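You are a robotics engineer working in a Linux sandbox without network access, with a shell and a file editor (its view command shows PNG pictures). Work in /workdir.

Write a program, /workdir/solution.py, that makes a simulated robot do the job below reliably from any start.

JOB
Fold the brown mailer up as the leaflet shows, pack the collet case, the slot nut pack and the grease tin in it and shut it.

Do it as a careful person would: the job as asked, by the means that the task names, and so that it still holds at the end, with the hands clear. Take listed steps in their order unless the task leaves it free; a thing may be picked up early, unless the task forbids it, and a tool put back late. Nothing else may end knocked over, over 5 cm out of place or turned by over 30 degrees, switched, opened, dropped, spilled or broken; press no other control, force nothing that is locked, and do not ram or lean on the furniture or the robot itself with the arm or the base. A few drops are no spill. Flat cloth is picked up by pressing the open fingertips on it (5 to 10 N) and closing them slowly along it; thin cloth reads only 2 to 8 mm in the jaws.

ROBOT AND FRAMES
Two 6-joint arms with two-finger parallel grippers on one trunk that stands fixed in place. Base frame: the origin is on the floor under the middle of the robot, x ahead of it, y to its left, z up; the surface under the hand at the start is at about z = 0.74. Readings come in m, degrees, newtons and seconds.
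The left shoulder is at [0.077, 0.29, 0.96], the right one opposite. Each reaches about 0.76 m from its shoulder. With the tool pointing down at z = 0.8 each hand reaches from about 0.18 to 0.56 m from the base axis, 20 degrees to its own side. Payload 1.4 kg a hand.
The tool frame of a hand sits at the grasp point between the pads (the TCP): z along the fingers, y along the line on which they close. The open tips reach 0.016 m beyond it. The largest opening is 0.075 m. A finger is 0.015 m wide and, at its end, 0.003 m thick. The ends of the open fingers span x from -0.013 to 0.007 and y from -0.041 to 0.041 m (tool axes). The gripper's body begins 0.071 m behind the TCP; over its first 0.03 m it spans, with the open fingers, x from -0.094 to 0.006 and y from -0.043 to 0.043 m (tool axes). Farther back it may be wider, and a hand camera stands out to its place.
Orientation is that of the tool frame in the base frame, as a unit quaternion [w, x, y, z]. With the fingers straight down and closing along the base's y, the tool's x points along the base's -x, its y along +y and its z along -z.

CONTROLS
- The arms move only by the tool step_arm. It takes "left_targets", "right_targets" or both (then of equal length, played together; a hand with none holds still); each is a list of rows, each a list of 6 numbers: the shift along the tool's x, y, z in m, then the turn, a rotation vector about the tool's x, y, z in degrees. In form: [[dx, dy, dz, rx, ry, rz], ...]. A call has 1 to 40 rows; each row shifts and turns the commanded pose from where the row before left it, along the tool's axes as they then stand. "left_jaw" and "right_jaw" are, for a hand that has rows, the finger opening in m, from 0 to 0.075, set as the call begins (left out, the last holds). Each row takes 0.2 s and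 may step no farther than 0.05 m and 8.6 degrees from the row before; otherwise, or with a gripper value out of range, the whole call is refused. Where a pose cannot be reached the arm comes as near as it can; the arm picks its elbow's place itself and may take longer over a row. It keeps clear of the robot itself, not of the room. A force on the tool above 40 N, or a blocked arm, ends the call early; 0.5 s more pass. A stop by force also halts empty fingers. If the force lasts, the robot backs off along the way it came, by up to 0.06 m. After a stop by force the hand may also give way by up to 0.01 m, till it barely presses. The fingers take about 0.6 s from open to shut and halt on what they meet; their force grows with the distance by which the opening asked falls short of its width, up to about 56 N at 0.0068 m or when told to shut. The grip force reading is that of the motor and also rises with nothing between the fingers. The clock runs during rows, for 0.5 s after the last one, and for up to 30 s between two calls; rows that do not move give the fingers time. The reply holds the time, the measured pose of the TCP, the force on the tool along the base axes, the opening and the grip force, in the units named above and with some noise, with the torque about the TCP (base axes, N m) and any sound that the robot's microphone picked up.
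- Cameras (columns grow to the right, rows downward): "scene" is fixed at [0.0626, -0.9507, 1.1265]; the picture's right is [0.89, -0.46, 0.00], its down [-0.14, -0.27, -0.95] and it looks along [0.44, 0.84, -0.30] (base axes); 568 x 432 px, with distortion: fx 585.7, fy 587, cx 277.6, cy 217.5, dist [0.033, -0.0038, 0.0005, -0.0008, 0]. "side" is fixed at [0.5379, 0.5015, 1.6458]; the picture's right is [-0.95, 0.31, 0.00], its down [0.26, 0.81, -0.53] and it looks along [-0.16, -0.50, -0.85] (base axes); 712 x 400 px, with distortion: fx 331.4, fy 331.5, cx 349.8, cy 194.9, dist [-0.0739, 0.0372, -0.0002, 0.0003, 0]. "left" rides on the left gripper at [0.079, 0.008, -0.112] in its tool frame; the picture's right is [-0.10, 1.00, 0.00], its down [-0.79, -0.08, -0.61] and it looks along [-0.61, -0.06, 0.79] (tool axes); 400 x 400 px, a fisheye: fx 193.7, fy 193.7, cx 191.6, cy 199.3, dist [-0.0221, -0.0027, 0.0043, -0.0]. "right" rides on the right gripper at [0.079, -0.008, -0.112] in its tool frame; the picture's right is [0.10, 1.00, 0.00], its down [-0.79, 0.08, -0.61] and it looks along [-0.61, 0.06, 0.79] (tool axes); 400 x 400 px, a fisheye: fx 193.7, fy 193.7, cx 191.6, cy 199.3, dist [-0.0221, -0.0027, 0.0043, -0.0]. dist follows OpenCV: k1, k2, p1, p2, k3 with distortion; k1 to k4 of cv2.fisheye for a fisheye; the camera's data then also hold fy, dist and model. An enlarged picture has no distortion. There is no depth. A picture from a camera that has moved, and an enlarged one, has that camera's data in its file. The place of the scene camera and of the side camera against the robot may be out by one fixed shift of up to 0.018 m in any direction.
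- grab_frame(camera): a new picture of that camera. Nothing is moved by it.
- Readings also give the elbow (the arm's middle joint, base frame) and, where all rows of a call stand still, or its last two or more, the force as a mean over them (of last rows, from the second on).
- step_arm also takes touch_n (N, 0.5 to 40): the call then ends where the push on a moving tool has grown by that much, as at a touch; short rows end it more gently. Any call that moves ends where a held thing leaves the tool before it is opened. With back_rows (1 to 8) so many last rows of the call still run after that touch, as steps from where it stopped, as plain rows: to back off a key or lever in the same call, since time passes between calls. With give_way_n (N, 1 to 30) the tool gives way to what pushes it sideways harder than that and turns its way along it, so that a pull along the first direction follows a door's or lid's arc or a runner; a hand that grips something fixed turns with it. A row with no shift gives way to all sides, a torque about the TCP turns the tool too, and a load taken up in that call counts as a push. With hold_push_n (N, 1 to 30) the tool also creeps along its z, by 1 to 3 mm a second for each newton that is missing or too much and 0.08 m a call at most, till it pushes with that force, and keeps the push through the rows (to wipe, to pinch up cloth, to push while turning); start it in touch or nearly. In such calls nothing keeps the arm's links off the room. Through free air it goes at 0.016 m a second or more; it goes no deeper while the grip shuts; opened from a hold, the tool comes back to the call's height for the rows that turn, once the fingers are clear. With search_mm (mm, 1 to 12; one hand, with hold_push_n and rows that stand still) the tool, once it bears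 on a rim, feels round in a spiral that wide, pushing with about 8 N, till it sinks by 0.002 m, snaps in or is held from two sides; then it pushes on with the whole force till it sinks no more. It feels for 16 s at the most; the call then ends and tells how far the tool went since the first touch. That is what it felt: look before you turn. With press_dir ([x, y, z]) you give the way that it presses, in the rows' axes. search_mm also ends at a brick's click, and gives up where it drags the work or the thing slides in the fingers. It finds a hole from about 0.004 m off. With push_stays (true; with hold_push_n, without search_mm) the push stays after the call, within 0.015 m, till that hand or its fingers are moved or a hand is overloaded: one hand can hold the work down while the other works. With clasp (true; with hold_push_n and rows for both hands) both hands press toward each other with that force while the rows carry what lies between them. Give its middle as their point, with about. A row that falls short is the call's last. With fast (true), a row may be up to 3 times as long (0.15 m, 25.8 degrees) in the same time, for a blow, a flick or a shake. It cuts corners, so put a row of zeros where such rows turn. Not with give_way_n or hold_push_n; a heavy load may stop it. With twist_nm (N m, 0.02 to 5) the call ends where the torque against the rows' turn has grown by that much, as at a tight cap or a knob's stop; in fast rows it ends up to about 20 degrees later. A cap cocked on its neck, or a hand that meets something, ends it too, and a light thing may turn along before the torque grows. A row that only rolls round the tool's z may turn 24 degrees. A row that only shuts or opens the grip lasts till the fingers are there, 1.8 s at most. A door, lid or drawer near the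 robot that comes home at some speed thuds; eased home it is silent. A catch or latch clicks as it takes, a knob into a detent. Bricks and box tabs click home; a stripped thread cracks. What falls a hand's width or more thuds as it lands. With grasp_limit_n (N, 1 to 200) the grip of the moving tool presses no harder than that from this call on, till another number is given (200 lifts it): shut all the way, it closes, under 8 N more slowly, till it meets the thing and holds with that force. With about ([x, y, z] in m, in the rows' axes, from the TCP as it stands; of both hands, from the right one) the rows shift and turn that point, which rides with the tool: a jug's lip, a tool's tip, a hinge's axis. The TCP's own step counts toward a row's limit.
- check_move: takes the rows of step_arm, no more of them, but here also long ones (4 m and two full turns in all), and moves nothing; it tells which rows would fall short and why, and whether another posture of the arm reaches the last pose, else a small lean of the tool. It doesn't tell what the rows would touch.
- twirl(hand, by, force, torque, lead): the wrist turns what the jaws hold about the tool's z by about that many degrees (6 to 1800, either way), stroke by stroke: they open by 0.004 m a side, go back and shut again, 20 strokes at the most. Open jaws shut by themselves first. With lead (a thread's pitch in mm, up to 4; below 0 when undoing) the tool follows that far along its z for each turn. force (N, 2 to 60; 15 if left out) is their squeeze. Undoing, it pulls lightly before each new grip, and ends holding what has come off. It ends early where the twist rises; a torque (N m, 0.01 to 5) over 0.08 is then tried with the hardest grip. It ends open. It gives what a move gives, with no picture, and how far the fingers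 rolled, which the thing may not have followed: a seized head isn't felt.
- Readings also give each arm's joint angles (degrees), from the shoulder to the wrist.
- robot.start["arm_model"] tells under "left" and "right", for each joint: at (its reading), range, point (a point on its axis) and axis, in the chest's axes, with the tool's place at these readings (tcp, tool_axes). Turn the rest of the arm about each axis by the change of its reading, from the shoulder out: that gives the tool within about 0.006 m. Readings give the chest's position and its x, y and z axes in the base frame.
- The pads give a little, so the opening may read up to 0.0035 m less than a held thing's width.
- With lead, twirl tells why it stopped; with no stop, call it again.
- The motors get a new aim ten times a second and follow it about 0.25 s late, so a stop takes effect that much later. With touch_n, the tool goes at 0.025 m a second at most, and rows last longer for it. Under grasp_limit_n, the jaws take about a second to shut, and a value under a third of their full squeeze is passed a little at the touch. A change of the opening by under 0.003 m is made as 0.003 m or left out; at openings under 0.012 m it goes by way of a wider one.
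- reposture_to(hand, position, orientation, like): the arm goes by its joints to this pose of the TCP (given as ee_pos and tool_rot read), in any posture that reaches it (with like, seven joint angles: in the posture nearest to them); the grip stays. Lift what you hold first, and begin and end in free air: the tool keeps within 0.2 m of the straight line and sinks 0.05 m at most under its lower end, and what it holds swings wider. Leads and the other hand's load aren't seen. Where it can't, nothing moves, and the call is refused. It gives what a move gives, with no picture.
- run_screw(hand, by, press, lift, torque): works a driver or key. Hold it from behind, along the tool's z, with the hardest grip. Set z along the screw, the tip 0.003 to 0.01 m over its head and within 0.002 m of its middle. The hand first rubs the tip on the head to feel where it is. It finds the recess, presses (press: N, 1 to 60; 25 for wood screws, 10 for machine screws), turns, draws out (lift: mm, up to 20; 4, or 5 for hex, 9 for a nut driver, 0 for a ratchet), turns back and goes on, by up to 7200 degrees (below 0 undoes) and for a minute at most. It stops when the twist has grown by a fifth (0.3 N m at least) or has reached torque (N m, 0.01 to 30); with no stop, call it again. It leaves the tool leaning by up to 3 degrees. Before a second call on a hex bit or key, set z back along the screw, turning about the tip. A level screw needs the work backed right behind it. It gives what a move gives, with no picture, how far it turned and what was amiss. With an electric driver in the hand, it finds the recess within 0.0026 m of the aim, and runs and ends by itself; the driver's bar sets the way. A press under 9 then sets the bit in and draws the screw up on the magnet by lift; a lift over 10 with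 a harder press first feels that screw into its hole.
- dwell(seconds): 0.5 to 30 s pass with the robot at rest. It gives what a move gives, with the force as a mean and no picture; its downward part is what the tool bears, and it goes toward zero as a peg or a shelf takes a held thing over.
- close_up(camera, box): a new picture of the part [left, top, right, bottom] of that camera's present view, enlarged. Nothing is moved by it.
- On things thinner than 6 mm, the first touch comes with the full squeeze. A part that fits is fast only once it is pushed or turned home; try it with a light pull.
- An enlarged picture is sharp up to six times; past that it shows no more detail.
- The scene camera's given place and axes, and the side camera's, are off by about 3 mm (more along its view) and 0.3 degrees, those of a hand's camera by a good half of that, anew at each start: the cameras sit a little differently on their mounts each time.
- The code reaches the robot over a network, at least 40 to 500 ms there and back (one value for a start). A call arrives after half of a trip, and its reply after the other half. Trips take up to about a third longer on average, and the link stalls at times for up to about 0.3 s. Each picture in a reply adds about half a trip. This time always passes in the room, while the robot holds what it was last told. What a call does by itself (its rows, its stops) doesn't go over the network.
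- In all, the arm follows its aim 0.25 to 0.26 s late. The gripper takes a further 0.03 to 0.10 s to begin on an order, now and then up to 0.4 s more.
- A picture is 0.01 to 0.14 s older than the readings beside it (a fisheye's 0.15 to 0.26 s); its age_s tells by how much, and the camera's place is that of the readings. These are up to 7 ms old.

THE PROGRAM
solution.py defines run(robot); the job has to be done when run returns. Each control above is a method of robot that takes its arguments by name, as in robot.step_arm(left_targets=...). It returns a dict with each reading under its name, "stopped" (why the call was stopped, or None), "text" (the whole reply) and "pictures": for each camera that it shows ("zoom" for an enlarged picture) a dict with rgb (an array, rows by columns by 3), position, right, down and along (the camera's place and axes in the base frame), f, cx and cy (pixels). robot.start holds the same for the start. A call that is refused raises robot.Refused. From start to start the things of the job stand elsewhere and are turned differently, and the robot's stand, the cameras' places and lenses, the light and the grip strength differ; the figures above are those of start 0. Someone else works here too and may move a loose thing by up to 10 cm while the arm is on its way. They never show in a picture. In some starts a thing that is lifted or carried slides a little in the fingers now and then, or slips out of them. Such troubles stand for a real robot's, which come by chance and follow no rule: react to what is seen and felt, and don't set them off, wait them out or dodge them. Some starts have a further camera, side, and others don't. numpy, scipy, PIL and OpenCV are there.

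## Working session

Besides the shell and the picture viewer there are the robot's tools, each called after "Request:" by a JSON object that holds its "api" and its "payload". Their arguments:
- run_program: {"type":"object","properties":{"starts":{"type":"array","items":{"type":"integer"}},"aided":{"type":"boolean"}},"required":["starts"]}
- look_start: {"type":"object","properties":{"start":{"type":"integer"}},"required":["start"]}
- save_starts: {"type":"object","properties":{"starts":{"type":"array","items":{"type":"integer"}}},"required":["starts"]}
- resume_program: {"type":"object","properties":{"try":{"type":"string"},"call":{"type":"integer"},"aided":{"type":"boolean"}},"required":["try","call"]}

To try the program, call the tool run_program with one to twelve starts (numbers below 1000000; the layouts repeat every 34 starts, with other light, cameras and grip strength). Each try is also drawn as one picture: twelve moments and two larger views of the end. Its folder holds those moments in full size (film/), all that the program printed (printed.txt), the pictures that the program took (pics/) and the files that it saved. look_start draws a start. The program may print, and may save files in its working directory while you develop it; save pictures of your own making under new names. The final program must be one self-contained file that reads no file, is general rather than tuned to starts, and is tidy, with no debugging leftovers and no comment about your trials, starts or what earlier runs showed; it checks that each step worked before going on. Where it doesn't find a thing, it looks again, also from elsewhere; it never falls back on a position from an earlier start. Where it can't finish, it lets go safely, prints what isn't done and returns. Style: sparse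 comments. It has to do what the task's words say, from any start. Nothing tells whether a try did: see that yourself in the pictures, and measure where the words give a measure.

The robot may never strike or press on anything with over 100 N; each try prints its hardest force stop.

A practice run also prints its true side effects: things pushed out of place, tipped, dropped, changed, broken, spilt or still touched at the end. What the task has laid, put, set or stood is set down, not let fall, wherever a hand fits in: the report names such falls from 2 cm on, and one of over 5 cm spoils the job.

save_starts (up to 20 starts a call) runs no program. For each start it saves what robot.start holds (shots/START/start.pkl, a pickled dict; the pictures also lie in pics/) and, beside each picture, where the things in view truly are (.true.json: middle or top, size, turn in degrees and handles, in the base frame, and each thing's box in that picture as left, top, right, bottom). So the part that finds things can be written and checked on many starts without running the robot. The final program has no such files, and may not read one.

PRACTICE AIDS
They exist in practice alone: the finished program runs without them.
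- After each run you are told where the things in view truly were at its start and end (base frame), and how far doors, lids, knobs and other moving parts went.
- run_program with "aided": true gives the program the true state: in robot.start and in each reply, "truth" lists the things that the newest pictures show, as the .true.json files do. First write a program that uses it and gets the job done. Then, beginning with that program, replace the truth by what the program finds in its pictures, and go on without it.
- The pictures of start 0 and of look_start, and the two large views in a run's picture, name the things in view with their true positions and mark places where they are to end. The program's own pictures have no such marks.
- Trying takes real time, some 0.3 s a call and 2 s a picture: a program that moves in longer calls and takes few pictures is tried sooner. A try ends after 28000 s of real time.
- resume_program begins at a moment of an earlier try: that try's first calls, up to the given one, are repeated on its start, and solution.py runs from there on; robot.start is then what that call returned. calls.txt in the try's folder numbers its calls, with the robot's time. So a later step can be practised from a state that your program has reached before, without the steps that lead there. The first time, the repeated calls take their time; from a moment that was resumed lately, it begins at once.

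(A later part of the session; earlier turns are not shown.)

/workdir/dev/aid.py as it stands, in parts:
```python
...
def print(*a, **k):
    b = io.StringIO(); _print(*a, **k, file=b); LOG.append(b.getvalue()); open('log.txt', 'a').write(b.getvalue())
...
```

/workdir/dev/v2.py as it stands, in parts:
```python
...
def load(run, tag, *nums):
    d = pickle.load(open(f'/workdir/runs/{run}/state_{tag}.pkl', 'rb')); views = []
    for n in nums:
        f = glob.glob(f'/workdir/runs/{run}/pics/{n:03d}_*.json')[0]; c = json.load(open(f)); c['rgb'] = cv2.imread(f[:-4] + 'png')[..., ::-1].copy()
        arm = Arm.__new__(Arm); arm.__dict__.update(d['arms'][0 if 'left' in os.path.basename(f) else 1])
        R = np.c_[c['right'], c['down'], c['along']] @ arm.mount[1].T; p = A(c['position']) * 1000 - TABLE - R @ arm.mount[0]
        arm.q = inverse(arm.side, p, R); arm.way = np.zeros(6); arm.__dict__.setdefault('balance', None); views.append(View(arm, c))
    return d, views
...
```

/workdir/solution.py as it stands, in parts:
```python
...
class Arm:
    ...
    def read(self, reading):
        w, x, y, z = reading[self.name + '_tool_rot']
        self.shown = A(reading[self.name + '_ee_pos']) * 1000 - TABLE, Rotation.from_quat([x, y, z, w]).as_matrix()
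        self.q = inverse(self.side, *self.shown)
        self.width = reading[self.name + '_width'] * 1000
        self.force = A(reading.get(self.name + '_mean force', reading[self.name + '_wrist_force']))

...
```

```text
truly, at the end (base frame, m): brown mailer middle [0.414, 0.024, 0.741], turned -93.0 degrees; collet case middle [0.406, -0.029, 0.753], turned -4.0 degrees; slot nut pack middle [0.406, 0.082, 0.754], turned 175.0 degrees; grease tin middle [0.4, 0.027, 0.752], turned -90.0 degrees; brown mailer left wall top middle [0.418, 0.114, 0.794], turned to 93.6 degrees (shut 90.0, open 0.0); leaflet middle [0.546, -0.435, 0.873], turned -90.0 degrees; brown mailer left outer wall middle [0.419, 0.118, 0.768], turned to 89.5 degrees (shut 90.0, open 0.0); brown mailer left lid wing middle [0.418, 0.107, 0.773], turned to 88.7 degrees (shut 90.0, open 0.0); brown mailer left inner wall middle [0.418, 0.111, 0.768], turned to 85.7 degrees (shut 90.0, open 0.0); brown mailer left back ear middle [0.448, 0.113, 0.766], turned to 89.5 degrees (shut 90.0, open 0.0); brown mailer right wall top middle [0.41, -0.066, 0.794], turned to 93.3 degrees (shut 90.0, open 0.0); brown mailer right outer wall middle [0.409, -0.069, 0.768], turned to 89.5 degrees (shut 90.0, open 0.0); brown mailer front wall middle [0.36, 0.027, 0.768], turned to 89.1 degrees (shut 90.0, open 0.0); brown mailer lid middle [0.414, 0.024, 0.792], turned to 91.2 degrees (shut 90.0, open 0.0); brown mailer tuck flap middle [0.363, 0.027, 0.767], turned to 88.3 degrees (shut 90.0, open 0.0); brown mailer right inner wall middle [0.41, -0.062, 0.768], turned to 85.9 degrees (shut 90.0, open 0.0)
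truly, parts that move: brown mailer right wall top turns from 90 (shut) to 0 (open) degrees: 0 at the start, 0 to 94.9 on the way, 93.3 at the end; brown mailer right inner wall turns from 90 (shut) to 0 (open) degrees: 0 at the start, 0 to 112.8 on the way, 85.9 at the end; brown mailer right outer wall turns from 90 (shut) to 0 (open) degrees: -0 at the start, -0.1 to 90.5 on the way, 89.5 at the end; brown mailer right back ear turns from 90 (shut) to 0 (open) degrees: 0 at the start, -1.1 to 130.9 on the way, 89.5 at the end; brown mailer right front ear turns from 90 (shut) to 0 (open) degrees: -0 at the start, -9.9 to 143.8 on the way, 89.5 at the end; brown mailer left back ear turns from 90 (shut) to 0 (open) degrees: 0 at the start, -4.2 to 136.6 on the way, 89.5 at the end; brown mailer left wall top turns from 90 (shut) to 0 (open) degrees: 0 at the start, -0.5 to 98.6 on the way, 93.6 at the end; brown mailer left inner wall turns from 90 (shut) to 0 (open) degrees: 0 at the start, -0.4 to 111.3 on the way, 85.7 at the end
The mailer is folded, packed and shut.

start 654: the program ran to its end; ended at 1089 s after 979 calls; force stops 0; side effects: none; picture: runs/182_start654/film.png
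truly, at the start (base frame, m): brown mailer middle [0.318, 0.165, 0.741], turned 171.0 degrees; collet case middle [0.482, 0.022, 0.75], turned -100.0 degrees; brown mailer inside top [0.318, 0.161, 0.743], turned 171.0 degrees; slot nut pack middle [0.361, -0.258, 0.751], turned 118.0 degrees; grease tin middle [0.405, 0.39, 0.749], turned -63.0 degrees; brown mailer lid middle [0.294, 0.007, 0.741], turned to -0.0 degrees (shut 90.0, open 0.0); brown mailer tuck flap middle [0.282, -0.067, 0.741], turned to -0.0 degrees (shut 90.0, open 0.0); brown mailer right lid wing middle [0.194, 0.022, 0.741], turned to 0.0 degrees (shut 90.0, open 0.0); brown mailer back wall middle [0.306, 0.085, 0.741], turned to -0.0 degrees (shut 90.0, open 0.0); brown mailer left lid wing middle [0.394, -0.009, 0.741], turned to 0.0 degrees (shut 90.0, open 0.0); brown mailer right back ear middle [0.194, 0.104, 0.741], turned to 0.0 degrees (shut 90.0, open 0.0); brown mailer left back ear middle [0.418, 0.069, 0.741], turned to 0.0 degrees (shut 90.0, open 0.0); brown mailer front wall middle [0.33, 0.244, 0.741], turned to 0.0 degrees (shut 90.0, open 0.0); brown mailer right front ear middle [0.218, 0.26, 0.741], turned to -0.0 degrees (shut 90.0, open 0.0); brown mailer right outer wall middle [0.2, 0.183, 0.741], turned to -0.0 degrees (shut 90.0, open 0.0); brown mailer right wall top middle [0.17, 0.188, 0.741], turned to -0.0 degrees (shut 90.0, open 0.0)
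truly, at the end (base frame, m): brown mailer middle [0.398, 0.045, 0.741], turned -90.0 degrees; collet case middle [0.387, -0.006, 0.753], turned 3.0 degrees; brown mailer inside top [0.402, 0.045, 0.743], turned -90.0 degrees; slot nut pack middle [0.391, 0.099, 0.754], turned 176.0 degrees; grease tin middle [0.388, 0.047, 0.752], turned -63.0 degrees; leaflet middle [0.514, -0.391, 0.873], turned -92.0 degrees; brown mailer left wall top middle [0.397, 0.135, 0.794], turned to 93.4 degrees (shut 90.0, open 0.0); brown mailer left front ear middle [0.366, 0.135, 0.767], turned to 89.5 degrees (shut 90.0, open 0.0); brown mailer left outer wall middle [0.397, 0.139, 0.768], turned to 89.5 degrees (shut 90.0, open 0.0); brown mailer left lid wing middle [0.397, 0.127, 0.773], turned to 88.7 degrees (shut 90.0, open 0.0); brown mailer left inner wall middle [0.397, 0.131, 0.768], turned to 85.9 degrees (shut 90.0, open 0.0); brown mailer left back ear middle [0.427, 0.135, 0.766], turned to 89.5 degrees (shut 90.0, open 0.0); brown mailer right wall top middle [0.398, -0.045, 0.794], turned to 93.4 degrees (shut 90.0, open 0.0); brown mailer lid middle [0.398, 0.045, 0.792], turned to 91.1 degrees (shut 90.0, open 0.0); brown mailer front wall middle [0.343, 0.045, 0.768], turned to 89.1 degrees (shut 90.0, open 0.0); brown mailer tuck flap middle [0.346, 0.045, 0.767], turned to 88.4 degrees (shut 90.0, open 0.0)
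truly, parts that move: brown mailer lid turns from 90 (shut) to 0 (open) degrees: -0 at the start, -0.9 to 91.1 on the way, 91.1 at the end; brown mailer tuck flap turns from 90 (shut) to 0 (open) degrees: -0 at the start, -0 to 140.9 on the way, 88.4 at the end; brown mailer right lid wing turns from 90 (shut) to 0 (open) degrees: 0 at the start, 0 to 90.3 on the way, 88.7 at the end; brown mailer back wall turns from 90 (shut) to 0 (open) degrees: -0 at the start, -0 to 91.5 on the way, 91.4 at the end; brown mailer left lid wing turns from 90 (shut) to 0 (open) degrees: 0 at the start, -6.2 to 90.4 on the way, 88.7 at the end; brown mailer right back ear turns from 90 (shut) to 0 (open) degrees: 0 at the start, -1.2 to 132.8 on the way, 89.5 at the end; brown mailer left back ear turns from 90 (shut) to 0 (open) degrees: 0 at the start, -3.6 to 131.8 on the way, 89.5 at the end; brown mailer front wall turns from 90 (shut) to 0 (open) degrees: 0 at the start, 0 to 139.3 on the way, 89.1 at the end
The mailer is folded, packed and shut.

start 655: the program ran to its end; ended at 1054 s after 798 calls; force stops 0; side effects: none; picture: runs/182_start655/film.png
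truly, at the start (base frame, m): brown mailer middle [0.358, 0.008, 0.741], turned -91.0 degrees; collet case middle [0.331, -0.247, 0.75], turned 106.0 degrees; brown mailer inside top [0.362, 0.008, 0.743], turned -91.0 degrees; slot nut pack middle [0.457, -0.354, 0.751], turned -76.0 degrees; grease tin middle [0.347, 0.286, 0.749], turned -118.0 degrees; brown mailer right inner wall middle [0.354, -0.171, 0.741], turned to 0.0 degrees (shut 90.0, open 0.0); brown mailer right wall top middle [0.354, -0.142, 0.741], turned to 0.0 degrees (shut 90.0, open 0.0); brown mailer left outer wall middle [0.361, 0.128, 0.741], turned to -0.0 degrees (shut 90.0, open 0.0); brown mailer right outer wall middle [0.355, -0.112, 0.741], turned to -0.0 degrees (shut 90.0, open 0.0); brown mailer left front ear middle [0.281, 0.123, 0.741], turned to -0.0 degrees (shut 90.0, open 0.0); brown mailer front wall middle [0.278, 0.01, 0.741], turned to 0.0 degrees (shut 90.0, open 0.0); brown mailer left wall top middle [0.361, 0.158, 0.741], turned to 0.0 degrees (shut 90.0, open 0.0); brown mailer right back ear middle [0.434, -0.107, 0.741], turned to 0.0 degrees (shut 90.0, open 0.0); brown mailer right front ear middle [0.276, -0.104, 0.741], turned to -0.0 degrees (shut 90.0, open 0.0); brown mailer left inner wall middle [0.362, 0.187, 0.741], turned to 0.0 degrees (shut 90.0, open 0.0); brown mailer left back ear middle [0.44, 0.12, 0.741], turned to 0.0 degrees (shut 90.0, open 0.0)
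truly, at the end (base frame, m): brown mailer middle [0.407, 0.027, 0.741], turned -89.0 degrees; collet case middle [0.403, -0.026, 0.753], turned -176.0 degrees; brown mailer inside top [0.411, 0.027, 0.743], turned -89.0 degrees; slot nut pack middle [0.397, 0.08, 0.754], turned 1.0 degrees; brown mailer left wall top middle [0.405, 0.117, 0.794], turned to 93.5 degrees (shut 90.0, open 0.0); brown mailer left front ear middle [0.374, 0.116, 0.767], turned to 89.5 degrees (shut 90.0, open 0.0); brown mailer left outer wall middle [0.404, 0.12, 0.768], turned to 89.5 degrees (shut 90.0, open 0.0); brown mailer left lid wing middle [0.405, 0.109, 0.773], turned to 88.7 degrees (shut 90.0, open 0.0); brown mailer left inner wall middle [0.405, 0.113, 0.768], turned to 85.8 degrees (shut 90.0, open 0.0); brown mailer left back ear middle [0.434, 0.118, 0.766], turned to 89.5 degrees (shut 90.0, open 0.0); brown mailer right wall top middle [0.409, -0.063, 0.794], turned to 93.5 degrees (shut 90.0, open 0.0); brown mailer right front ear middle [0.378, -0.064, 0.767], turned to 89.5 degrees (shut 90.0, open 0.0); brown mailer right outer wall middle [0.409, -0.067, 0.768], turned to 89.5 degrees (shut 90.0, open 0.0); brown mailer right inner wall middle [0.408, -0.06, 0.768], turned to 85.8 degrees (shut 90.0, open 0.0); brown mailer right lid wing middle [0.408, -0.056, 0.773], turned to 88.7 degrees (shut 90.0, open 0.0); leaflet middle [0.633, -0.409, 0.873], turned -88.0 degrees
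truly, parts that move: brown mailer right inner wall turns from 90 (shut) to 0 (open) degrees: 0 at the start, -0.2 to 109.7 on the way, 85.8 at the end; brown mailer right wall top turns from 90 (shut) to 0 (open) degrees: 0 at the start, -0.3 to 95 on the way, 93.5 at the end; brown mailer left outer wall turns from 90 (shut) to 0 (open) degrees: -0 at the start, -0.8 to 90.5 on the way, 89.5 at the end; brown mailer right outer wall turns from 90 (shut) to 0 (open) degrees: -0 at the start, -0.1 to 90.5 on the way, 89.5 at the end; brown mailer left front ear turns from 90 (shut) to 0 (open) degrees: -0 at the start, -5.7 to 142.5 on the way, 89.5 at the end; brown mailer front wall turns from 90 (shut) to 0 (open) degrees: 0 at the start, 0 to 139.5 on the way, 89.1 at the end; brown mailer left wall top turns from 90 (shut) to 0 (open) degrees: 0 at the start, -0.4 to 98.6 on the way, 93.5 at the end; brown mailer right back ear turns from 90 (shut) to 0 (open) degrees: 0 at the start, -1.3 to 134.5 on the way, 89.5 at the end
picking up the grease tin: it has moved
The mailer is folded, packed and shut.

start 656: the program ran to its end; ended at 1117 s after 833 calls; force stops 0; side effects: none; picture: runs/182_start656/film.png
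truly, at the start (base frame, m): brown mailer middle [0.462, 0.123, 0.741], turned 64.0 degrees; collet case middle [0.329, -0.218, 0.75], turned -178.0 degrees; brown mailer inside top [0.458, 0.125, 0.743], turned 64.0 degrees; slot nut pack middle [0.427, -0.278, 0.751], turned 33.0 degrees; grease tin middle [0.36, 0.404, 0.749], turned 18.0 degrees; brown mailer lid middle [0.318, 0.192, 0.741], turned to -0.0 degrees (shut 90.0, open 0.0); brown mailer left lid wing middle [0.273, 0.102, 0.741], turned to 0.0 degrees (shut 90.0, open 0.0); brown mailer back wall middle [0.389, 0.158, 0.741], turned to -0.0 degrees (shut 90.0, open 0.0); brown mailer tuck flap middle [0.25, 0.225, 0.741], turned to -0.0 degrees (shut 90.0, open 0.0); brown mailer left back ear middle [0.341, 0.055, 0.741], turned to 0.0 degrees (shut 90.0, open 0.0); brown mailer right lid wing middle [0.361, 0.284, 0.741], turned to 0.0 degrees (shut 90.0, open 0.0); brown mailer left outer wall middle [0.409, 0.015, 0.741], turned to -0.0 degrees (shut 90.0, open 0.0); brown mailer right back ear middle [0.44, 0.259, 0.741], turned to 0.0 degrees (shut 90.0, open 0.0); brown mailer left inner wall middle [0.384, -0.038, 0.741], turned to 0.0 degrees (shut 90.0, open 0.0); brown mailer left wall top middle [0.396, -0.012, 0.741], turned to 0.0 degrees (shut 90.0, open 0.0); brown mailer right outer wall middle [0.514, 0.231, 0.741], turned to -0.0 degrees (shut 90.0, open 0.0)
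truly, at the end (base frame, m): brown mailer middle [0.397, 0.023, 0.741], turned -84.0 degrees; collet case middle [0.401, -0.032, 0.753], turned -174.0 degrees; brown mailer inside top [0.401, 0.023, 0.743], turned -84.0 degrees; slot nut pack middle [0.388, 0.077, 0.754], turned 2.0 degrees; brown mailer left wall top middle [0.388, 0.113, 0.794], turned to 93.6 degrees (shut 90.0, open 0.0); brown mailer left front ear middle [0.358, 0.109, 0.767], turned to 89.5 degrees (shut 90.0, open 0.0); brown mailer left outer wall middle [0.388, 0.116, 0.768], turned to 89.5 degrees (shut 90.0, open 0.0); brown mailer left lid wing middle [0.389, 0.105, 0.773], turned to 88.7 degrees (shut 90.0, open 0.0); brown mailer left inner wall middle [0.389, 0.109, 0.768], turned to 85.7 degrees (shut 90.0, open 0.0); brown mailer left back ear middle [0.418, 0.115, 0.766], turned to 89.5 degrees (shut 90.0, open 0.0); leaflet middle [0.589, -0.382, 0.873], turned -91.0 degrees; brown mailer right wall top middle [0.406, -0.067, 0.794], turned to 93.5 degrees (shut 90.0, open 0.0); brown mailer right front ear middle [0.376, -0.07, 0.767], turned to 89.5 degrees (shut 90.0, open 0.0); brown mailer right outer wall middle [0.407, -0.07, 0.768], turned to 89.5 degrees (shut 90.0, open 0.0); brown mailer right inner wall middle [0.406, -0.063, 0.768], turned to 85.7 degrees (shut 90.0, open 0.0); brown mailer right lid wing middle [0.406, -0.059, 0.773], turned to 88.7 degrees (shut 90.0, open 0.0)
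truly, parts that move: brown mailer lid turns from 90 (shut) to 0 (open) degrees: -0 at the start, -1 to 91.2 on the way, 91.2 at the end; brown mailer left lid wing turns from 90 (shut) to 0 (open) degrees: 0 at the start, -6.4 to 90.1 on the way, 88.7 at the end; brown mailer back wall turns from 90 (shut) to 0 (open) degrees: -0 at the start, -0.1 to 91.5 on the way, 91.3 at the end; brown mailer tuck flap turns from 90 (shut) to 0 (open) degrees: -0 at the start, -0 to 138.9 on the way, 88.3 at the end; brown mailer left back ear turns from 90 (shut) to 0 (open) degrees: 0 at the start, -4.7 to 133.7 on the way, 89.5 at the end; brown mailer right lid wing turns from 90 (shut) to 0 (open) degrees: 0 at the start, -0.1 to 92.9 on the way, 88.7 at the end; brown mailer left outer wall turns from 90 (shut) to 0 (open) degrees: -0 at the start, -0.7 to 90.7 on the way, 89.5 at the end; brown mailer right back ear turns from 90 (shut) to 0 (open) degrees: 0 at the start, -1.1 to 136.8 on the way, 89.5 at the end
The mailer is folded, packed and shut.

start 657: the program ran to its end; ended at 1218 s after 1001 calls; force stops 0; side effects: none; picture: runs/182_start657/film.png
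truly, at the start (base frame, m): brown mailer middle [0.483, -0.013, 0.741], turned 4.0 degrees; collet case middle [0.341, -0.343, 0.75], turned -128.0 degrees; brown mailer inside top [0.483, -0.009, 0.743], turned 4.0 degrees; slot nut pack middle [0.43, -0.34, 0.751], turned 120.0 degrees; grease tin middle [0.393, 0.303, 0.749], turned 60.0 degrees; brown mailer left front ear middle [0.375, -0.099, 0.741], turned to -0.0 degrees (shut 90.0, open 0.0); brown mailer left wall top middle [0.334, -0.022, 0.741], turned to -0.0 degrees (shut 90.0, open 0.0); brown mailer left outer wall middle [0.364, -0.02, 0.741], turned to -0.0 degrees (shut 90.0, open 0.0); brown mailer left inner wall middle [0.305, -0.024, 0.741], turned to -0.0 degrees (shut 90.0, open 0.0); brown mailer front wall middle [0.488, -0.093, 0.741], turned to 0.0 degrees (shut 90.0, open 0.0); brown mailer left back ear middle [0.365, 0.059, 0.741], turned to 0.0 degrees (shut 90.0, open 0.0); brown mailer right front ear middle [0.602, -0.084, 0.741], turned to -0.0 degrees (shut 90.0, open 0.0); brown mailer back wall middle [0.478, 0.068, 0.741], turned to -0.0 degrees (shut 90.0, open 0.0); brown mailer tuck flap middle [0.469, 0.222, 0.741], turned to -0.0 degrees (shut 90.0, open 0.0); door lever middle [0.706, 0.561, 1.021], turned to -0.0 degrees (shut 0.0, open 40.0); brown mailer right outer wall middle [0.603, -0.005, 0.741], turned to -0.0 degrees (shut 90.0, open 0.0)
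truly, at the end (base frame, m): brown mailer middle [0.399, 0.036, 0.741], turned -86.0 degrees; collet case middle [0.4, -0.018, 0.753], turned -175.0 degrees; brown mailer inside top [0.403, 0.036, 0.743], turned -86.0 degrees; slot nut pack middle [0.388, 0.088, 0.754], turned -176.0 degrees; grease tin middle [0.384, 0.036, 0.752], turned 64.0 degrees; brown mailer left wall top middle [0.393, 0.126, 0.794], turned to 93.4 degrees (shut 90.0, open 0.0); brown mailer left front ear middle [0.362, 0.124, 0.767], turned to 89.5 degrees (shut 90.0, open 0.0); brown mailer left outer wall middle [0.393, 0.129, 0.768], turned to 89.5 degrees (shut 90.0, open 0.0); brown mailer left lid wing middle [0.393, 0.118, 0.773], turned to 88.7 degrees (shut 90.0, open 0.0); brown mailer left inner wall middle [0.393, 0.122, 0.768], turned to 85.9 degrees (shut 90.0, open 0.0); brown mailer left back ear middle [0.423, 0.128, 0.766], turned to 89.5 degrees (shut 90.0, open 0.0); brown mailer right wall top middle [0.405, -0.054, 0.794], turned to 93.0 degrees (shut 90.0, open 0.0); brown mailer right front ear middle [0.375, -0.056, 0.767], turned to 89.5 degrees (shut 90.0, open 0.0); brown mailer right outer wall middle [0.406, -0.057, 0.768], turned to 89.5 degrees (shut 90.0, open 0.0); brown mailer right inner wall middle [0.405, -0.05, 0.768], turned to 86.2 degrees (shut 90.0, open 0.0); brown mailer right lid wing middle [0.405, -0.046, 0.773], turned to 88.7 degrees (shut 90.0, open 0.0)
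truly, parts that move: brown mailer left front ear turns from 90 (shut) to 0 (open) degrees: -0 at the start, -5.2 to 140.9 on the way, 89.5 at the end; brown mailer left wall top turns from 90 (shut) to 0 (open) degrees: -0 at the start, -0 to 98.9 on the way, 93.4 at the end; brown mailer left outer wall turns from 90 (shut) to 0 (open) degrees: -0 at the start, -5.4 to 90.7 on the way, 89.5 at the end; brown mailer left inner wall turns from 90 (shut) to 0 (open) degrees: -0 at the start, -0 to 100.5 on the way, 85.9 at the end; brown mailer front wall turns from 90 (shut) to 0 (open) degrees: 0 at the start, -0.1 to 139.7 on the way, 89.1 at the end; brown mailer left back ear turns from 90 (shut) to 0 (open) degrees: 0 at the start, -4.3 to 131.8 on the way, 89.5 at the end; brown mailer right front ear turns from 90 (shut) to 0 (open) degrees: -0 at the start, -10.5 to 140.9 on the way, 89.5 at the end; brown mailer back wall turns from 90 (shut) to 0 (open) degrees: -0 at the start, -0 to 91.5 on the way, 91.4 at the end
bringing the mailer into place: a finger slips off the edge
bringing the mailer into place: a finger slips off the edge
raising the front wall: the finger slips off the edge
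carrying the collet case: stopped in row 13 (right hand): the held thing left the tool; the commanded pose is now the measured one
The mailer is folded, packed and shut.

start 658: the program ran to its end; ended at 907 s after 790 calls; force stops 0; side effects: none; picture: runs/182_start658/film.png
truly, at the start (base frame, m): brown mailer middle [0.456, 0.071, 0.741], turned -55.0 degrees; collet case middle [0.56, -0.201, 0.75], turned 151.0 degrees; brown mailer inside top [0.459, 0.073, 0.743], turned -55.0 degrees; slot nut pack middle [0.517, -0.304, 0.751], turned -126.0 degrees; grease tin middle [0.515, 0.345, 0.749], turned -48.0 degrees; brown mailer left wall top middle [0.37, 0.193, 0.741], turned to 0.0 degrees (shut 90.0, open 0.0); brown mailer left inner wall middle [0.353, 0.217, 0.741], turned to 0.0 degrees (shut 90.0, open 0.0); brown mailer left outer wall middle [0.387, 0.169, 0.741], turned to -0.0 degrees (shut 90.0, open 0.0); brown mailer left front ear middle [0.326, 0.118, 0.741], turned to -0.0 degrees (shut 90.0, open 0.0); brown mailer left back ear middle [0.455, 0.209, 0.741], turned to 0.0 degrees (shut 90.0, open 0.0); brown mailer front wall middle [0.391, 0.024, 0.741], turned to 0.0 degrees (shut 90.0, open 0.0); brown mailer back wall middle [0.522, 0.117, 0.741], turned to -0.0 degrees (shut 90.0, open 0.0); brown mailer left lid wing middle [0.529, 0.246, 0.741], turned to 0.0 degrees (shut 90.0, open 0.0); brown mailer lid middle [0.586, 0.163, 0.741], turned to -0.0 degrees (shut 90.0, open 0.0); brown mailer right front ear middle [0.457, -0.068, 0.741], turned to -0.0 degrees (shut 90.0, open 0.0); brown mailer right outer wall middle [0.525, -0.027, 0.741], turned to -0.0 degrees (shut 90.0, open 0.0)
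truly, at the end (base frame, m): brown mailer middle [0.397, 0.025, 0.741], turned -87.0 degrees; collet case middle [0.398, -0.026, 0.753], turned -177.0 degrees; brown mailer inside top [0.401, 0.025, 0.743], turned -87.0 degrees; slot nut pack middle [0.385, 0.079, 0.754], turned -179.0 degrees; grease tin middle [0.385, 0.028, 0.752], turned -46.0 degrees; brown mailer left wall top middle [0.393, 0.115, 0.794], turned to 93.6 degrees (shut 90.0, open 0.0); brown mailer left front ear middle [0.362, 0.114, 0.767], turned to 89.5 degrees (shut 90.0, open 0.0); brown mailer left outer wall middle [0.393, 0.119, 0.768], turned to 89.5 degrees (shut 90.0, open 0.0); brown mailer left lid wing middle [0.393, 0.107, 0.773], turned to 88.7 degrees (shut 90.0, open 0.0); brown mailer left inner wall middle [0.393, 0.111, 0.768], turned to 85.7 degrees (shut 90.0, open 0.0); brown mailer left back ear middle [0.423, 0.117, 0.766], turned to 89.5 degrees (shut 90.0, open 0.0); brown mailer right wall top middle [0.402, -0.065, 0.794], turned to 93.6 degrees (shut 90.0, open 0.0); brown mailer right front ear middle [0.371, -0.066, 0.767], turned to 89.5 degrees (shut 90.0, open 0.0); brown mailer right outer wall middle [0.402, -0.068, 0.768], turned to 89.5 degrees (shut 90.0, open 0.0); brown mailer right inner wall middle [0.402, -0.061, 0.768], turned to 85.7 degrees (shut 90.0, open 0.0); brown mailer right lid wing middle [0.401, -0.057, 0.773], turned to 88.7 degrees (shut 90.0, open 0.0)
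truly, parts that move: brown mailer left wall top turns from 90 (shut) to 0 (open) degrees: 0 at the start, -0.1 to 95 on the way, 93.6 at the end; brown mailer left inner wall turns from 90 (shut) to 0 (open) degrees: 0 at the start, 0 to 111.3 on the way, 85.7 at the end; brown mailer left outer wall turns from 90 (shut) to 0 (open) degrees: -0 at the start, -4.7 to 90.5 on the way, 89.5 at the end; brown mailer left front ear turns from 90 (shut) to 0 (open) degrees: -0 at the start, -5.7 to 143.9 on the way, 89.5 at the end; brown mailer left back ear turns from 90 (shut) to 0 (open) degrees: 0 at the start, -4.6 to 132.8 on the way, 89.5 at the end; brown mailer front wall turns from 90 (shut) to 0 (open) degrees: 0 at the start, 0 to 139.6 on the way, 89.1 at the end; brown mailer back wall turns from 90 (shut) to 0 (open) degrees: -0 at the start, -0 to 91.5 on the way, 91.4 at the end; brown mailer left lid wing turns from 90 (shut) to 0 (open) degrees: 0 at the start, -7.1 to 90.3 on the way, 88.7 at the end
The mailer is folded, packed and shut.

start 659: the program ran to its end; ended at 1334 s after 888 calls; force stops 0; side effects: none; picture: runs/182_start659/film.png
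truly, at the start (base frame, m): brown mailer middle [0.42, 0.181, 0.741], turned -179.0 degrees; collet case middle [0.329, -0.203, 0.75], turned 24.0 degrees; brown mailer inside top [0.42, 0.177, 0.743], turned -179.0 degrees; slot nut pack middle [0.561, -0.13, 0.751], turned 49.0 degrees; grease tin middle [0.273, 0.359, 0.749], turned -20.0 degrees; brown mailer right lid wing middle [0.321, 0.019, 0.741], turned to 0.0 degrees (shut 90.0, open 0.0); brown mailer tuck flap middle [0.424, -0.053, 0.741], turned to -0.0 degrees (shut 90.0, open 0.0); brown mailer lid middle [0.423, 0.022, 0.741], turned to -0.0 degrees (shut 90.0, open 0.0); brown mailer right front ear middle [0.306, 0.259, 0.741], turned to -0.0 degrees (shut 90.0, open 0.0); brown mailer front wall middle [0.419, 0.262, 0.741], turned to 0.0 degrees (shut 90.0, open 0.0); brown mailer right back ear middle [0.308, 0.1, 0.741], turned to 0.0 degrees (shut 90.0, open 0.0); brown mailer right outer wall middle [0.3, 0.18, 0.741], turned to -0.0 degrees (shut 90.0, open 0.0); brown mailer right wall top middle [0.27, 0.179, 0.741], turned to 0.0 degrees (shut 90.0, open 0.0); brown mailer right inner wall middle [0.241, 0.179, 0.741], turned to 0.0 degrees (shut 90.0, open 0.0); brown mailer back wall middle [0.421, 0.101, 0.741], turned to -0.0 degrees (shut 90.0, open 0.0); brown mailer left lid wing middle [0.524, 0.022, 0.741], turned to 0.0 degrees (shut 90.0, open 0.0)
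truly, at the end (base frame, m): brown mailer middle [0.396, 0.019, 0.741], turned -89.0 degrees; collet case middle [0.396, -0.034, 0.753], turned 1.0 degrees; slot nut pack middle [0.391, 0.076, 0.754], turned -3.0 degrees; grease tin middle [0.383, 0.022, 0.752], turned -118.0 degrees; brown mailer left wall top middle [0.395, 0.109, 0.794], turned to 93.4 degrees (shut 90.0, open 0.0); brown mailer left front ear middle [0.364, 0.108, 0.767], turned to 89.5 degrees (shut 90.0, open 0.0); brown mailer left outer wall middle [0.395, 0.112, 0.768], turned to 89.5 degrees (shut 90.0, open 0.0); brown mailer left lid wing middle [0.395, 0.101, 0.773], turned to 88.7 degrees (shut 90.0, open 0.0); brown mailer left inner wall middle [0.395, 0.105, 0.768], turned to 85.8 degrees (shut 90.0, open 0.0); brown mailer left back ear middle [0.425, 0.109, 0.766], turned to 89.5 degrees (shut 90.0, open 0.0); brown mailer right wall top middle [0.397, -0.072, 0.794], turned to 93.6 degrees (shut 90.0, open 0.0); leaflet middle [0.593, -0.41, 0.873], turned -89.0 degrees; brown mailer right front ear middle [0.366, -0.072, 0.767], turned to 89.5 degrees (shut 90.0, open 0.0); brown mailer right outer wall middle [0.397, -0.075, 0.768], turned to 89.5 degrees (shut 90.0, open 0.0); brown mailer right inner wall middle [0.397, -0.068, 0.768], turned to 85.6 degrees (shut 90.0, open 0.0); brown mailer right lid wing middle [0.397, -0.064, 0.773], turned to 88.7 degrees (shut 90.0, open 0.0)
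truly, parts that move: brown mailer right lid wing turns from 90 (shut) to 0 (open) degrees: 0 at the start, -0.6 to 90.4 on the way, 88.7 at the end; brown mailer tuck flap turns from 90 (shut) to 0 (open) degrees: -0 at the start, -0 to 142.5 on the way, 88.3 at the end; brown mailer lid turns from 90 (shut) to 0 (open) degrees: -0 at the start, -1 to 91.2 on the way, 91.2 at the end; brown mailer right front ear turns from 90 (shut) to 0 (open) degrees: -0 at the start, -9.9 to 142 on the way, 89.5 at the end; brown mailer front wall turns from 90 (shut) to 0 (open) degrees: 0 at the start, 0 to 139.5 on the way, 89.2 at the end; brown mailer right back ear turns from 90 (shut) to 0 (open) degrees: 0 at the start, -1.1 to 135.9 on the way, 89.5 at the end; brown mailer right outer wall turns from 90 (shut) to 0 (open) degrees: -0 at the start, -0 to 90.5 on the way, 89.5 at the end; brown mailer right wall top turns from 90 (shut) to 0 (open) degrees: 0 at the start, -0.2 to 95 on the way, 93.6 at the end
bringing the mailer into place: a finger slips off the edge
The mailer is folded, packed and shut.
```

```bash
cd /workdir; cmp solution.py runs/182_start659/solution.py && echo same; cp solution.py tmp/final_182.py; rm -rf tmp/src_182; cp -r src tmp/src_182; ls runs/182_start648 runs/182_start648/film; python3 -c "
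from PIL import Image
print(Image.open('runs/182_start648/film.png').size)"; for s in $(seq 648 659); do echo "$s: $(cat runs/182_start$s/printed.txt | tr '\n' '|' | cut -c1-330)"; done
```

```text
same
runs/182_start648:
calls.txt
film
film.png
pics
printed.txt
solution.py

runs/182_start648/film:
00_0s.png
01_37s.png
02_74s.png
03_109s.png
04_163s.png
05_232s.png
06_328s.png
07_463s.png
08_642s.png
09_749s.png
10_876s.png
11_1010s.png
(1280, 1000)
648: The mailer is folded, packed and shut.|
649: The mailer is folded, packed and shut.|
650: The mailer is folded, packed and shut.|
651: picking up the collet case: it has moved|The mailer is folded, packed and shut.|
652: The mailer is folded, packed and shut.|
653: The mailer is folded, packed and shut.|
654: The mailer is folded, packed and shut.|
655: picking up the grease tin: it has moved|The mailer is folded, packed and shut.|
656: The mailer is folded, packed and shut.|
657: bringing the mailer into place: a finger slips off the edge|bringing the mailer into place: a finger slips off the edge|raising the front wall: the finger slips off the edge|carrying the collet case: stopped in row 13 (right hand): the held thing left the tool; the commanded pose is now the measured one|The mailer is folded, pac
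658: The mailer is folded, packed and shut.|
659: bringing the mailer into place: a finger slips off the edge|The mailer is folded, packed and shut.|
```

View /workdir/runs/182_start657/film.png

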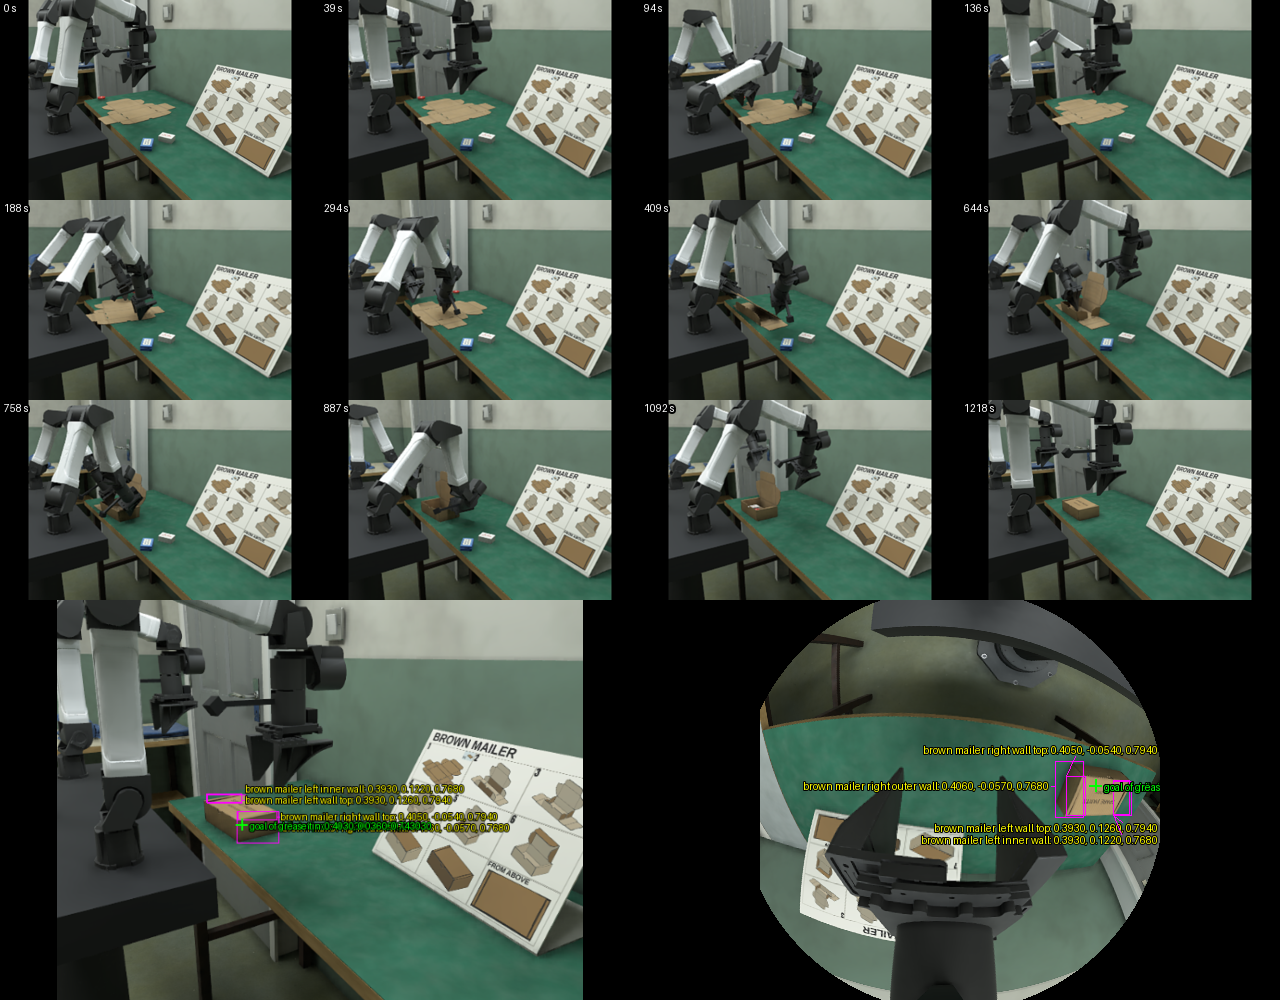

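```bash
cd /workdir; ls runs/182_start648/pics | tail -16; python3 - <<'E'
import glob, json, cv2, numpy as np
tiles=[]
for s in range(648,660):
    d=f'runs/182_start{s}'
    fs=sorted(glob.glob(d+'/pics/*_right.png')+glob.glob(d+'/pics/*_left.png'), key=lambda f:int(f.split('/')[-1].split('_')[0]))
    print(s,[f.split('/')[-1] for f in fs[-6:]])
E
tail -3 runs/182_start648/calls.txt; grep -n grab_frame runs/182_start648/calls.txt | tail -6
```

```text
833_left.json
833_left.png
834_right.json
834_right.png
839_left.json
839_left.png
844_left.json
844_left.png
874_left.json
874_left.png
875_right.json
875_right.png
966_left.json
966_left.png
967_right.json
967_right.png
648 ['839_left.png', '844_left.png', '874_left.png', '875_right.png', '966_left.png', '967_right.png']
649 ['714_left.png', '723_left.png', '755_left.png', '756_right.png', '853_left.png', '854_right.png']
650 ['821_left.png', '830_left.png', '860_left.png', '861_right.png', '958_left.png', '959_right.png']
651 ['813_left.png', '822_left.png', '847_left.png', '848_right.png', '942_left.png', '943_right.png']
652 ['798_left.png', '807_left.png', '837_left.png', '838_right.png', '933_left.png', '934_right.png']
653 ['817_left.png', '826_left.png', '853_left.png', '854_right.png', '946_left.png', '947_right.png']
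654 ['895_left.png', '902_left.png', '932_left.png', '933_right.png', '1026_left.png', '1027_right.png']
655 ['711_left.png', '720_left.png', '750_left.png', '751_right.png', '844_left.png', '845_right.png']
656 ['744_left.png', '753_left.png', '783_left.png', '784_right.png', '881_left.png', '882_right.png']
657 ['923_left.png', '932_left.png', '958_left.png', '959_right.png', '1051_left.png', '1052_right.png']
658 ['703_left.png', '713_left.png', '740_left.png', '741_right.png', '835_left.png', '836_right.png']
659 ['808_left.png', '815_left.png', '845_left.png', '846_right.png', '939_left.png', '940_right.png']
917 1009.4 s reposture_to
918 1009.5 s check_move
919 1010.4 s step_arm
786:786 864.6 s grab_frame
791:791 867.3 s grab_frame
820:820 896.1 s grab_frame
821:821 896.2 s grab_frame
910:910 1004.4 s grab_frame
911:911 1004.5 s grab_frame
```

```bash
cd /workdir; cat > dev/ends.py <<'E'
import sys, glob, json, cv2, numpy as np
run, starts = sys.argv[1], sys.argv[2:]
def crop(f, P, half=.13, size=240):
    c = json.load(open(f[:-4] + '.json')); im = cv2.imread(f)
    pos, ri, do, al = (np.array(c[k]) for k in ('position', 'right', 'down', 'along'))
    z = np.array(P) - pos; D = np.linalg.norm(z); z /= D; x = np.cross(z, [0, 0, 1]); x /= np.linalg.norm(x); y = np.cross(z, x)
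    g = np.linspace(-half, half, size) / D; r = z + g[None, :, None] * x + g[:, None, None] * y
    a, b, w = r @ ri, r @ do, r @ al; h = np.hypot(a, b) + 1e-9; t = np.arctan2(h, w); fx = c.get('f', c.get('fx'))
    return cv2.remap(im, (c['cx'] + fx * t * a / h).astype('f4'), (c['cy'] + fx * t * b / h).astype('f4'), cv2.INTER_CUBIC)
tiles = []
for s in starts:
    fs = sorted(glob.glob(f'runs/{run}_start{s}/pics/*_right.png'), key=lambda f: int(f.split('/')[-1].split('_')[0]))
    t = np.hstack([crop(f, (.40, .03, .765)) for f in fs[-2:]])
    tiles.append(cv2.putText(t, s, (4, 18), 0, .65, (0, 255, 255), 2))
cv2.imwrite('tmp/ends.png', np.vstack([np.hstack(tiles[i:i + 3]) for i in range(0, len(tiles), 3)]))
E
python3 dev/ends.py 182 $(seq 648 659)
```

```text
(no output)
```

View /workdir/tmp/ends.png

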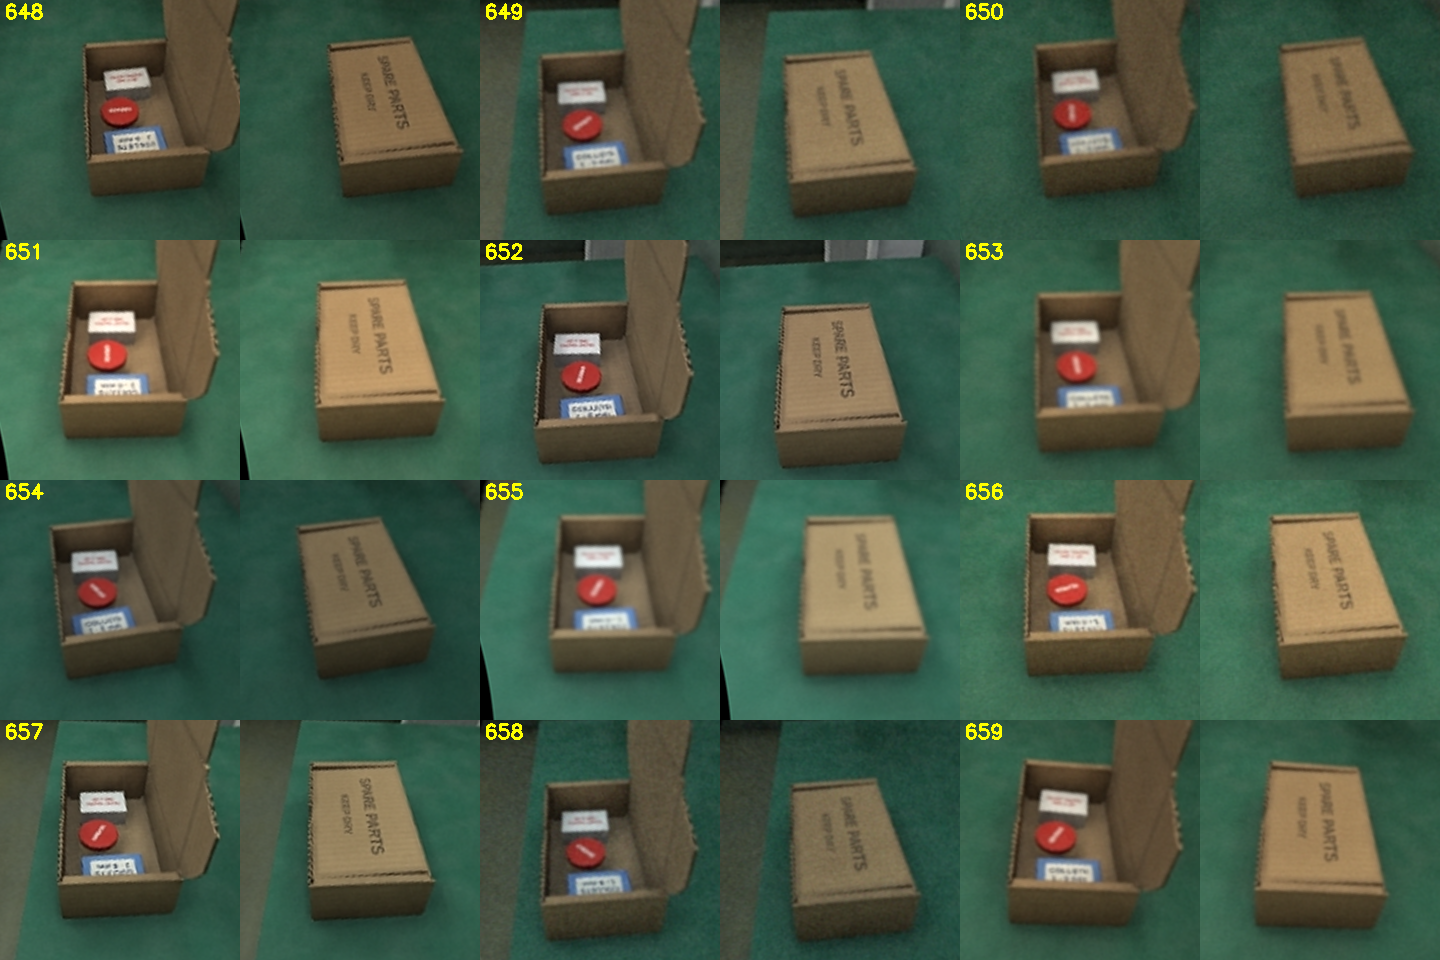

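```bash
cd /workdir; head -20 solution.py; echo ...; grep -nE "open\(|pickle|truth|imwrite|tell\(|TODO|start [0-9]|trial|\bruns?/" solution.py; echo "--- comments"; grep -nE "^\s*#|  # " solution.py | cut -c1-170; python3 - <<'E'
import ast, re, collections
s=open('solution.py').read(); t=ast.parse(s); words=collections.Counter(re.findall(r'[A-Za-z_]\w*', s))
names=set()
for n in ast.walk(t):
    if isinstance(n,(ast.FunctionDef,ast.ClassDef)): names.add(n.name)
    if isinstance(n,ast.Name) and isinstance(n.ctx,ast.Store): names.add(n.id)
    if isinstance(n,ast.alias): names.add((n.asname or n.name).split('.')[0])
print('used once:', sorted(n for n in names if words[n]<2))
E
```

```text
"""Fold the roll-end mailer, pack the three things in it and shut it.

Lengths are in mm and angles in degrees; world z is 0 on the table top.
"""
import re
from contextlib import suppress
from functools import partial
from itertools import product

import cv2
import numpy as np
from scipy.ndimage import map_coordinates
from scipy.optimize import least_squares
from scipy.spatial.transform import Rotation

A = np.array
TABLE = A([0, 0, 740.])
UP = A([0, 0, 1.])


...
--- comments
25:# ---------------------------------------------------------------- geometry
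69:# ---------------------------------------------------------------- arm kinematics
159:# ---------------------------------------------------------------- the mailer
160:# Its frame: u along the length, v toward the lid, z up. L is the end with u < 0.
190:# name: parent, point on the crease, way from the crease to the free edge, outline
208:# ---------------------------------------------------------------- the arms
303:        # The robot refuses to send its camera within 37 mm of the mounting plate; a small deficit is made up ahead.
463:# ---------------------------------------------------------------- seeing
498:        # The green mat sets the white balance. In a camera's first picture it is the greenest large area.
542:# Corners, the thumb notch and the tabs give no clean edge.
625:    # A crease that was worked may have stayed as it was, or lie anywhere short of its aim.
818:# ---------------------------------------------------------------- the job: where things are, and looking at them
819:# Poses near the mailer are written for the left hand in the mailer's frame and mirrored for the right.
880:        # The robot keeps its gripper's body well off the plate; its wrist may pass over it.
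966:            # The last look of the left hand agrees only if the mailer has lain still all along.
1035:# ---------------------------------------------------------------- making room and bringing the mailer round
1039:# Places on the flat mailer's edge that a fingertip can push, with the edge's outward direction.
1043:# Where the fingers come low while folding.
1400:# ---------------------------------------------------------------- folding
1401:# Card springs back, so walls and ears are bent to their stop at 140 degrees and held there for a while.
1402:# Front wall, its ear, skew of the fingers, push, downward push.
1405:# Back wall, lid, its wing, skew of the fingers, push, downward push.
1409:# Outer wall, wall top, inner wall, tilt and dip of the hand, jaw, push, reach along the inner wall, inward pull.
1837:# ---------------------------------------------------------------- packing
1900:# ---------------------------------------------------------------- shutting
1901:# Tuck flap, push on it, draw along it.
1903:# Lid, tuck flap, push on the flap, push on the lid.
1968:        # Tipping the lid draws the box back a little.
used once: ['run']
```

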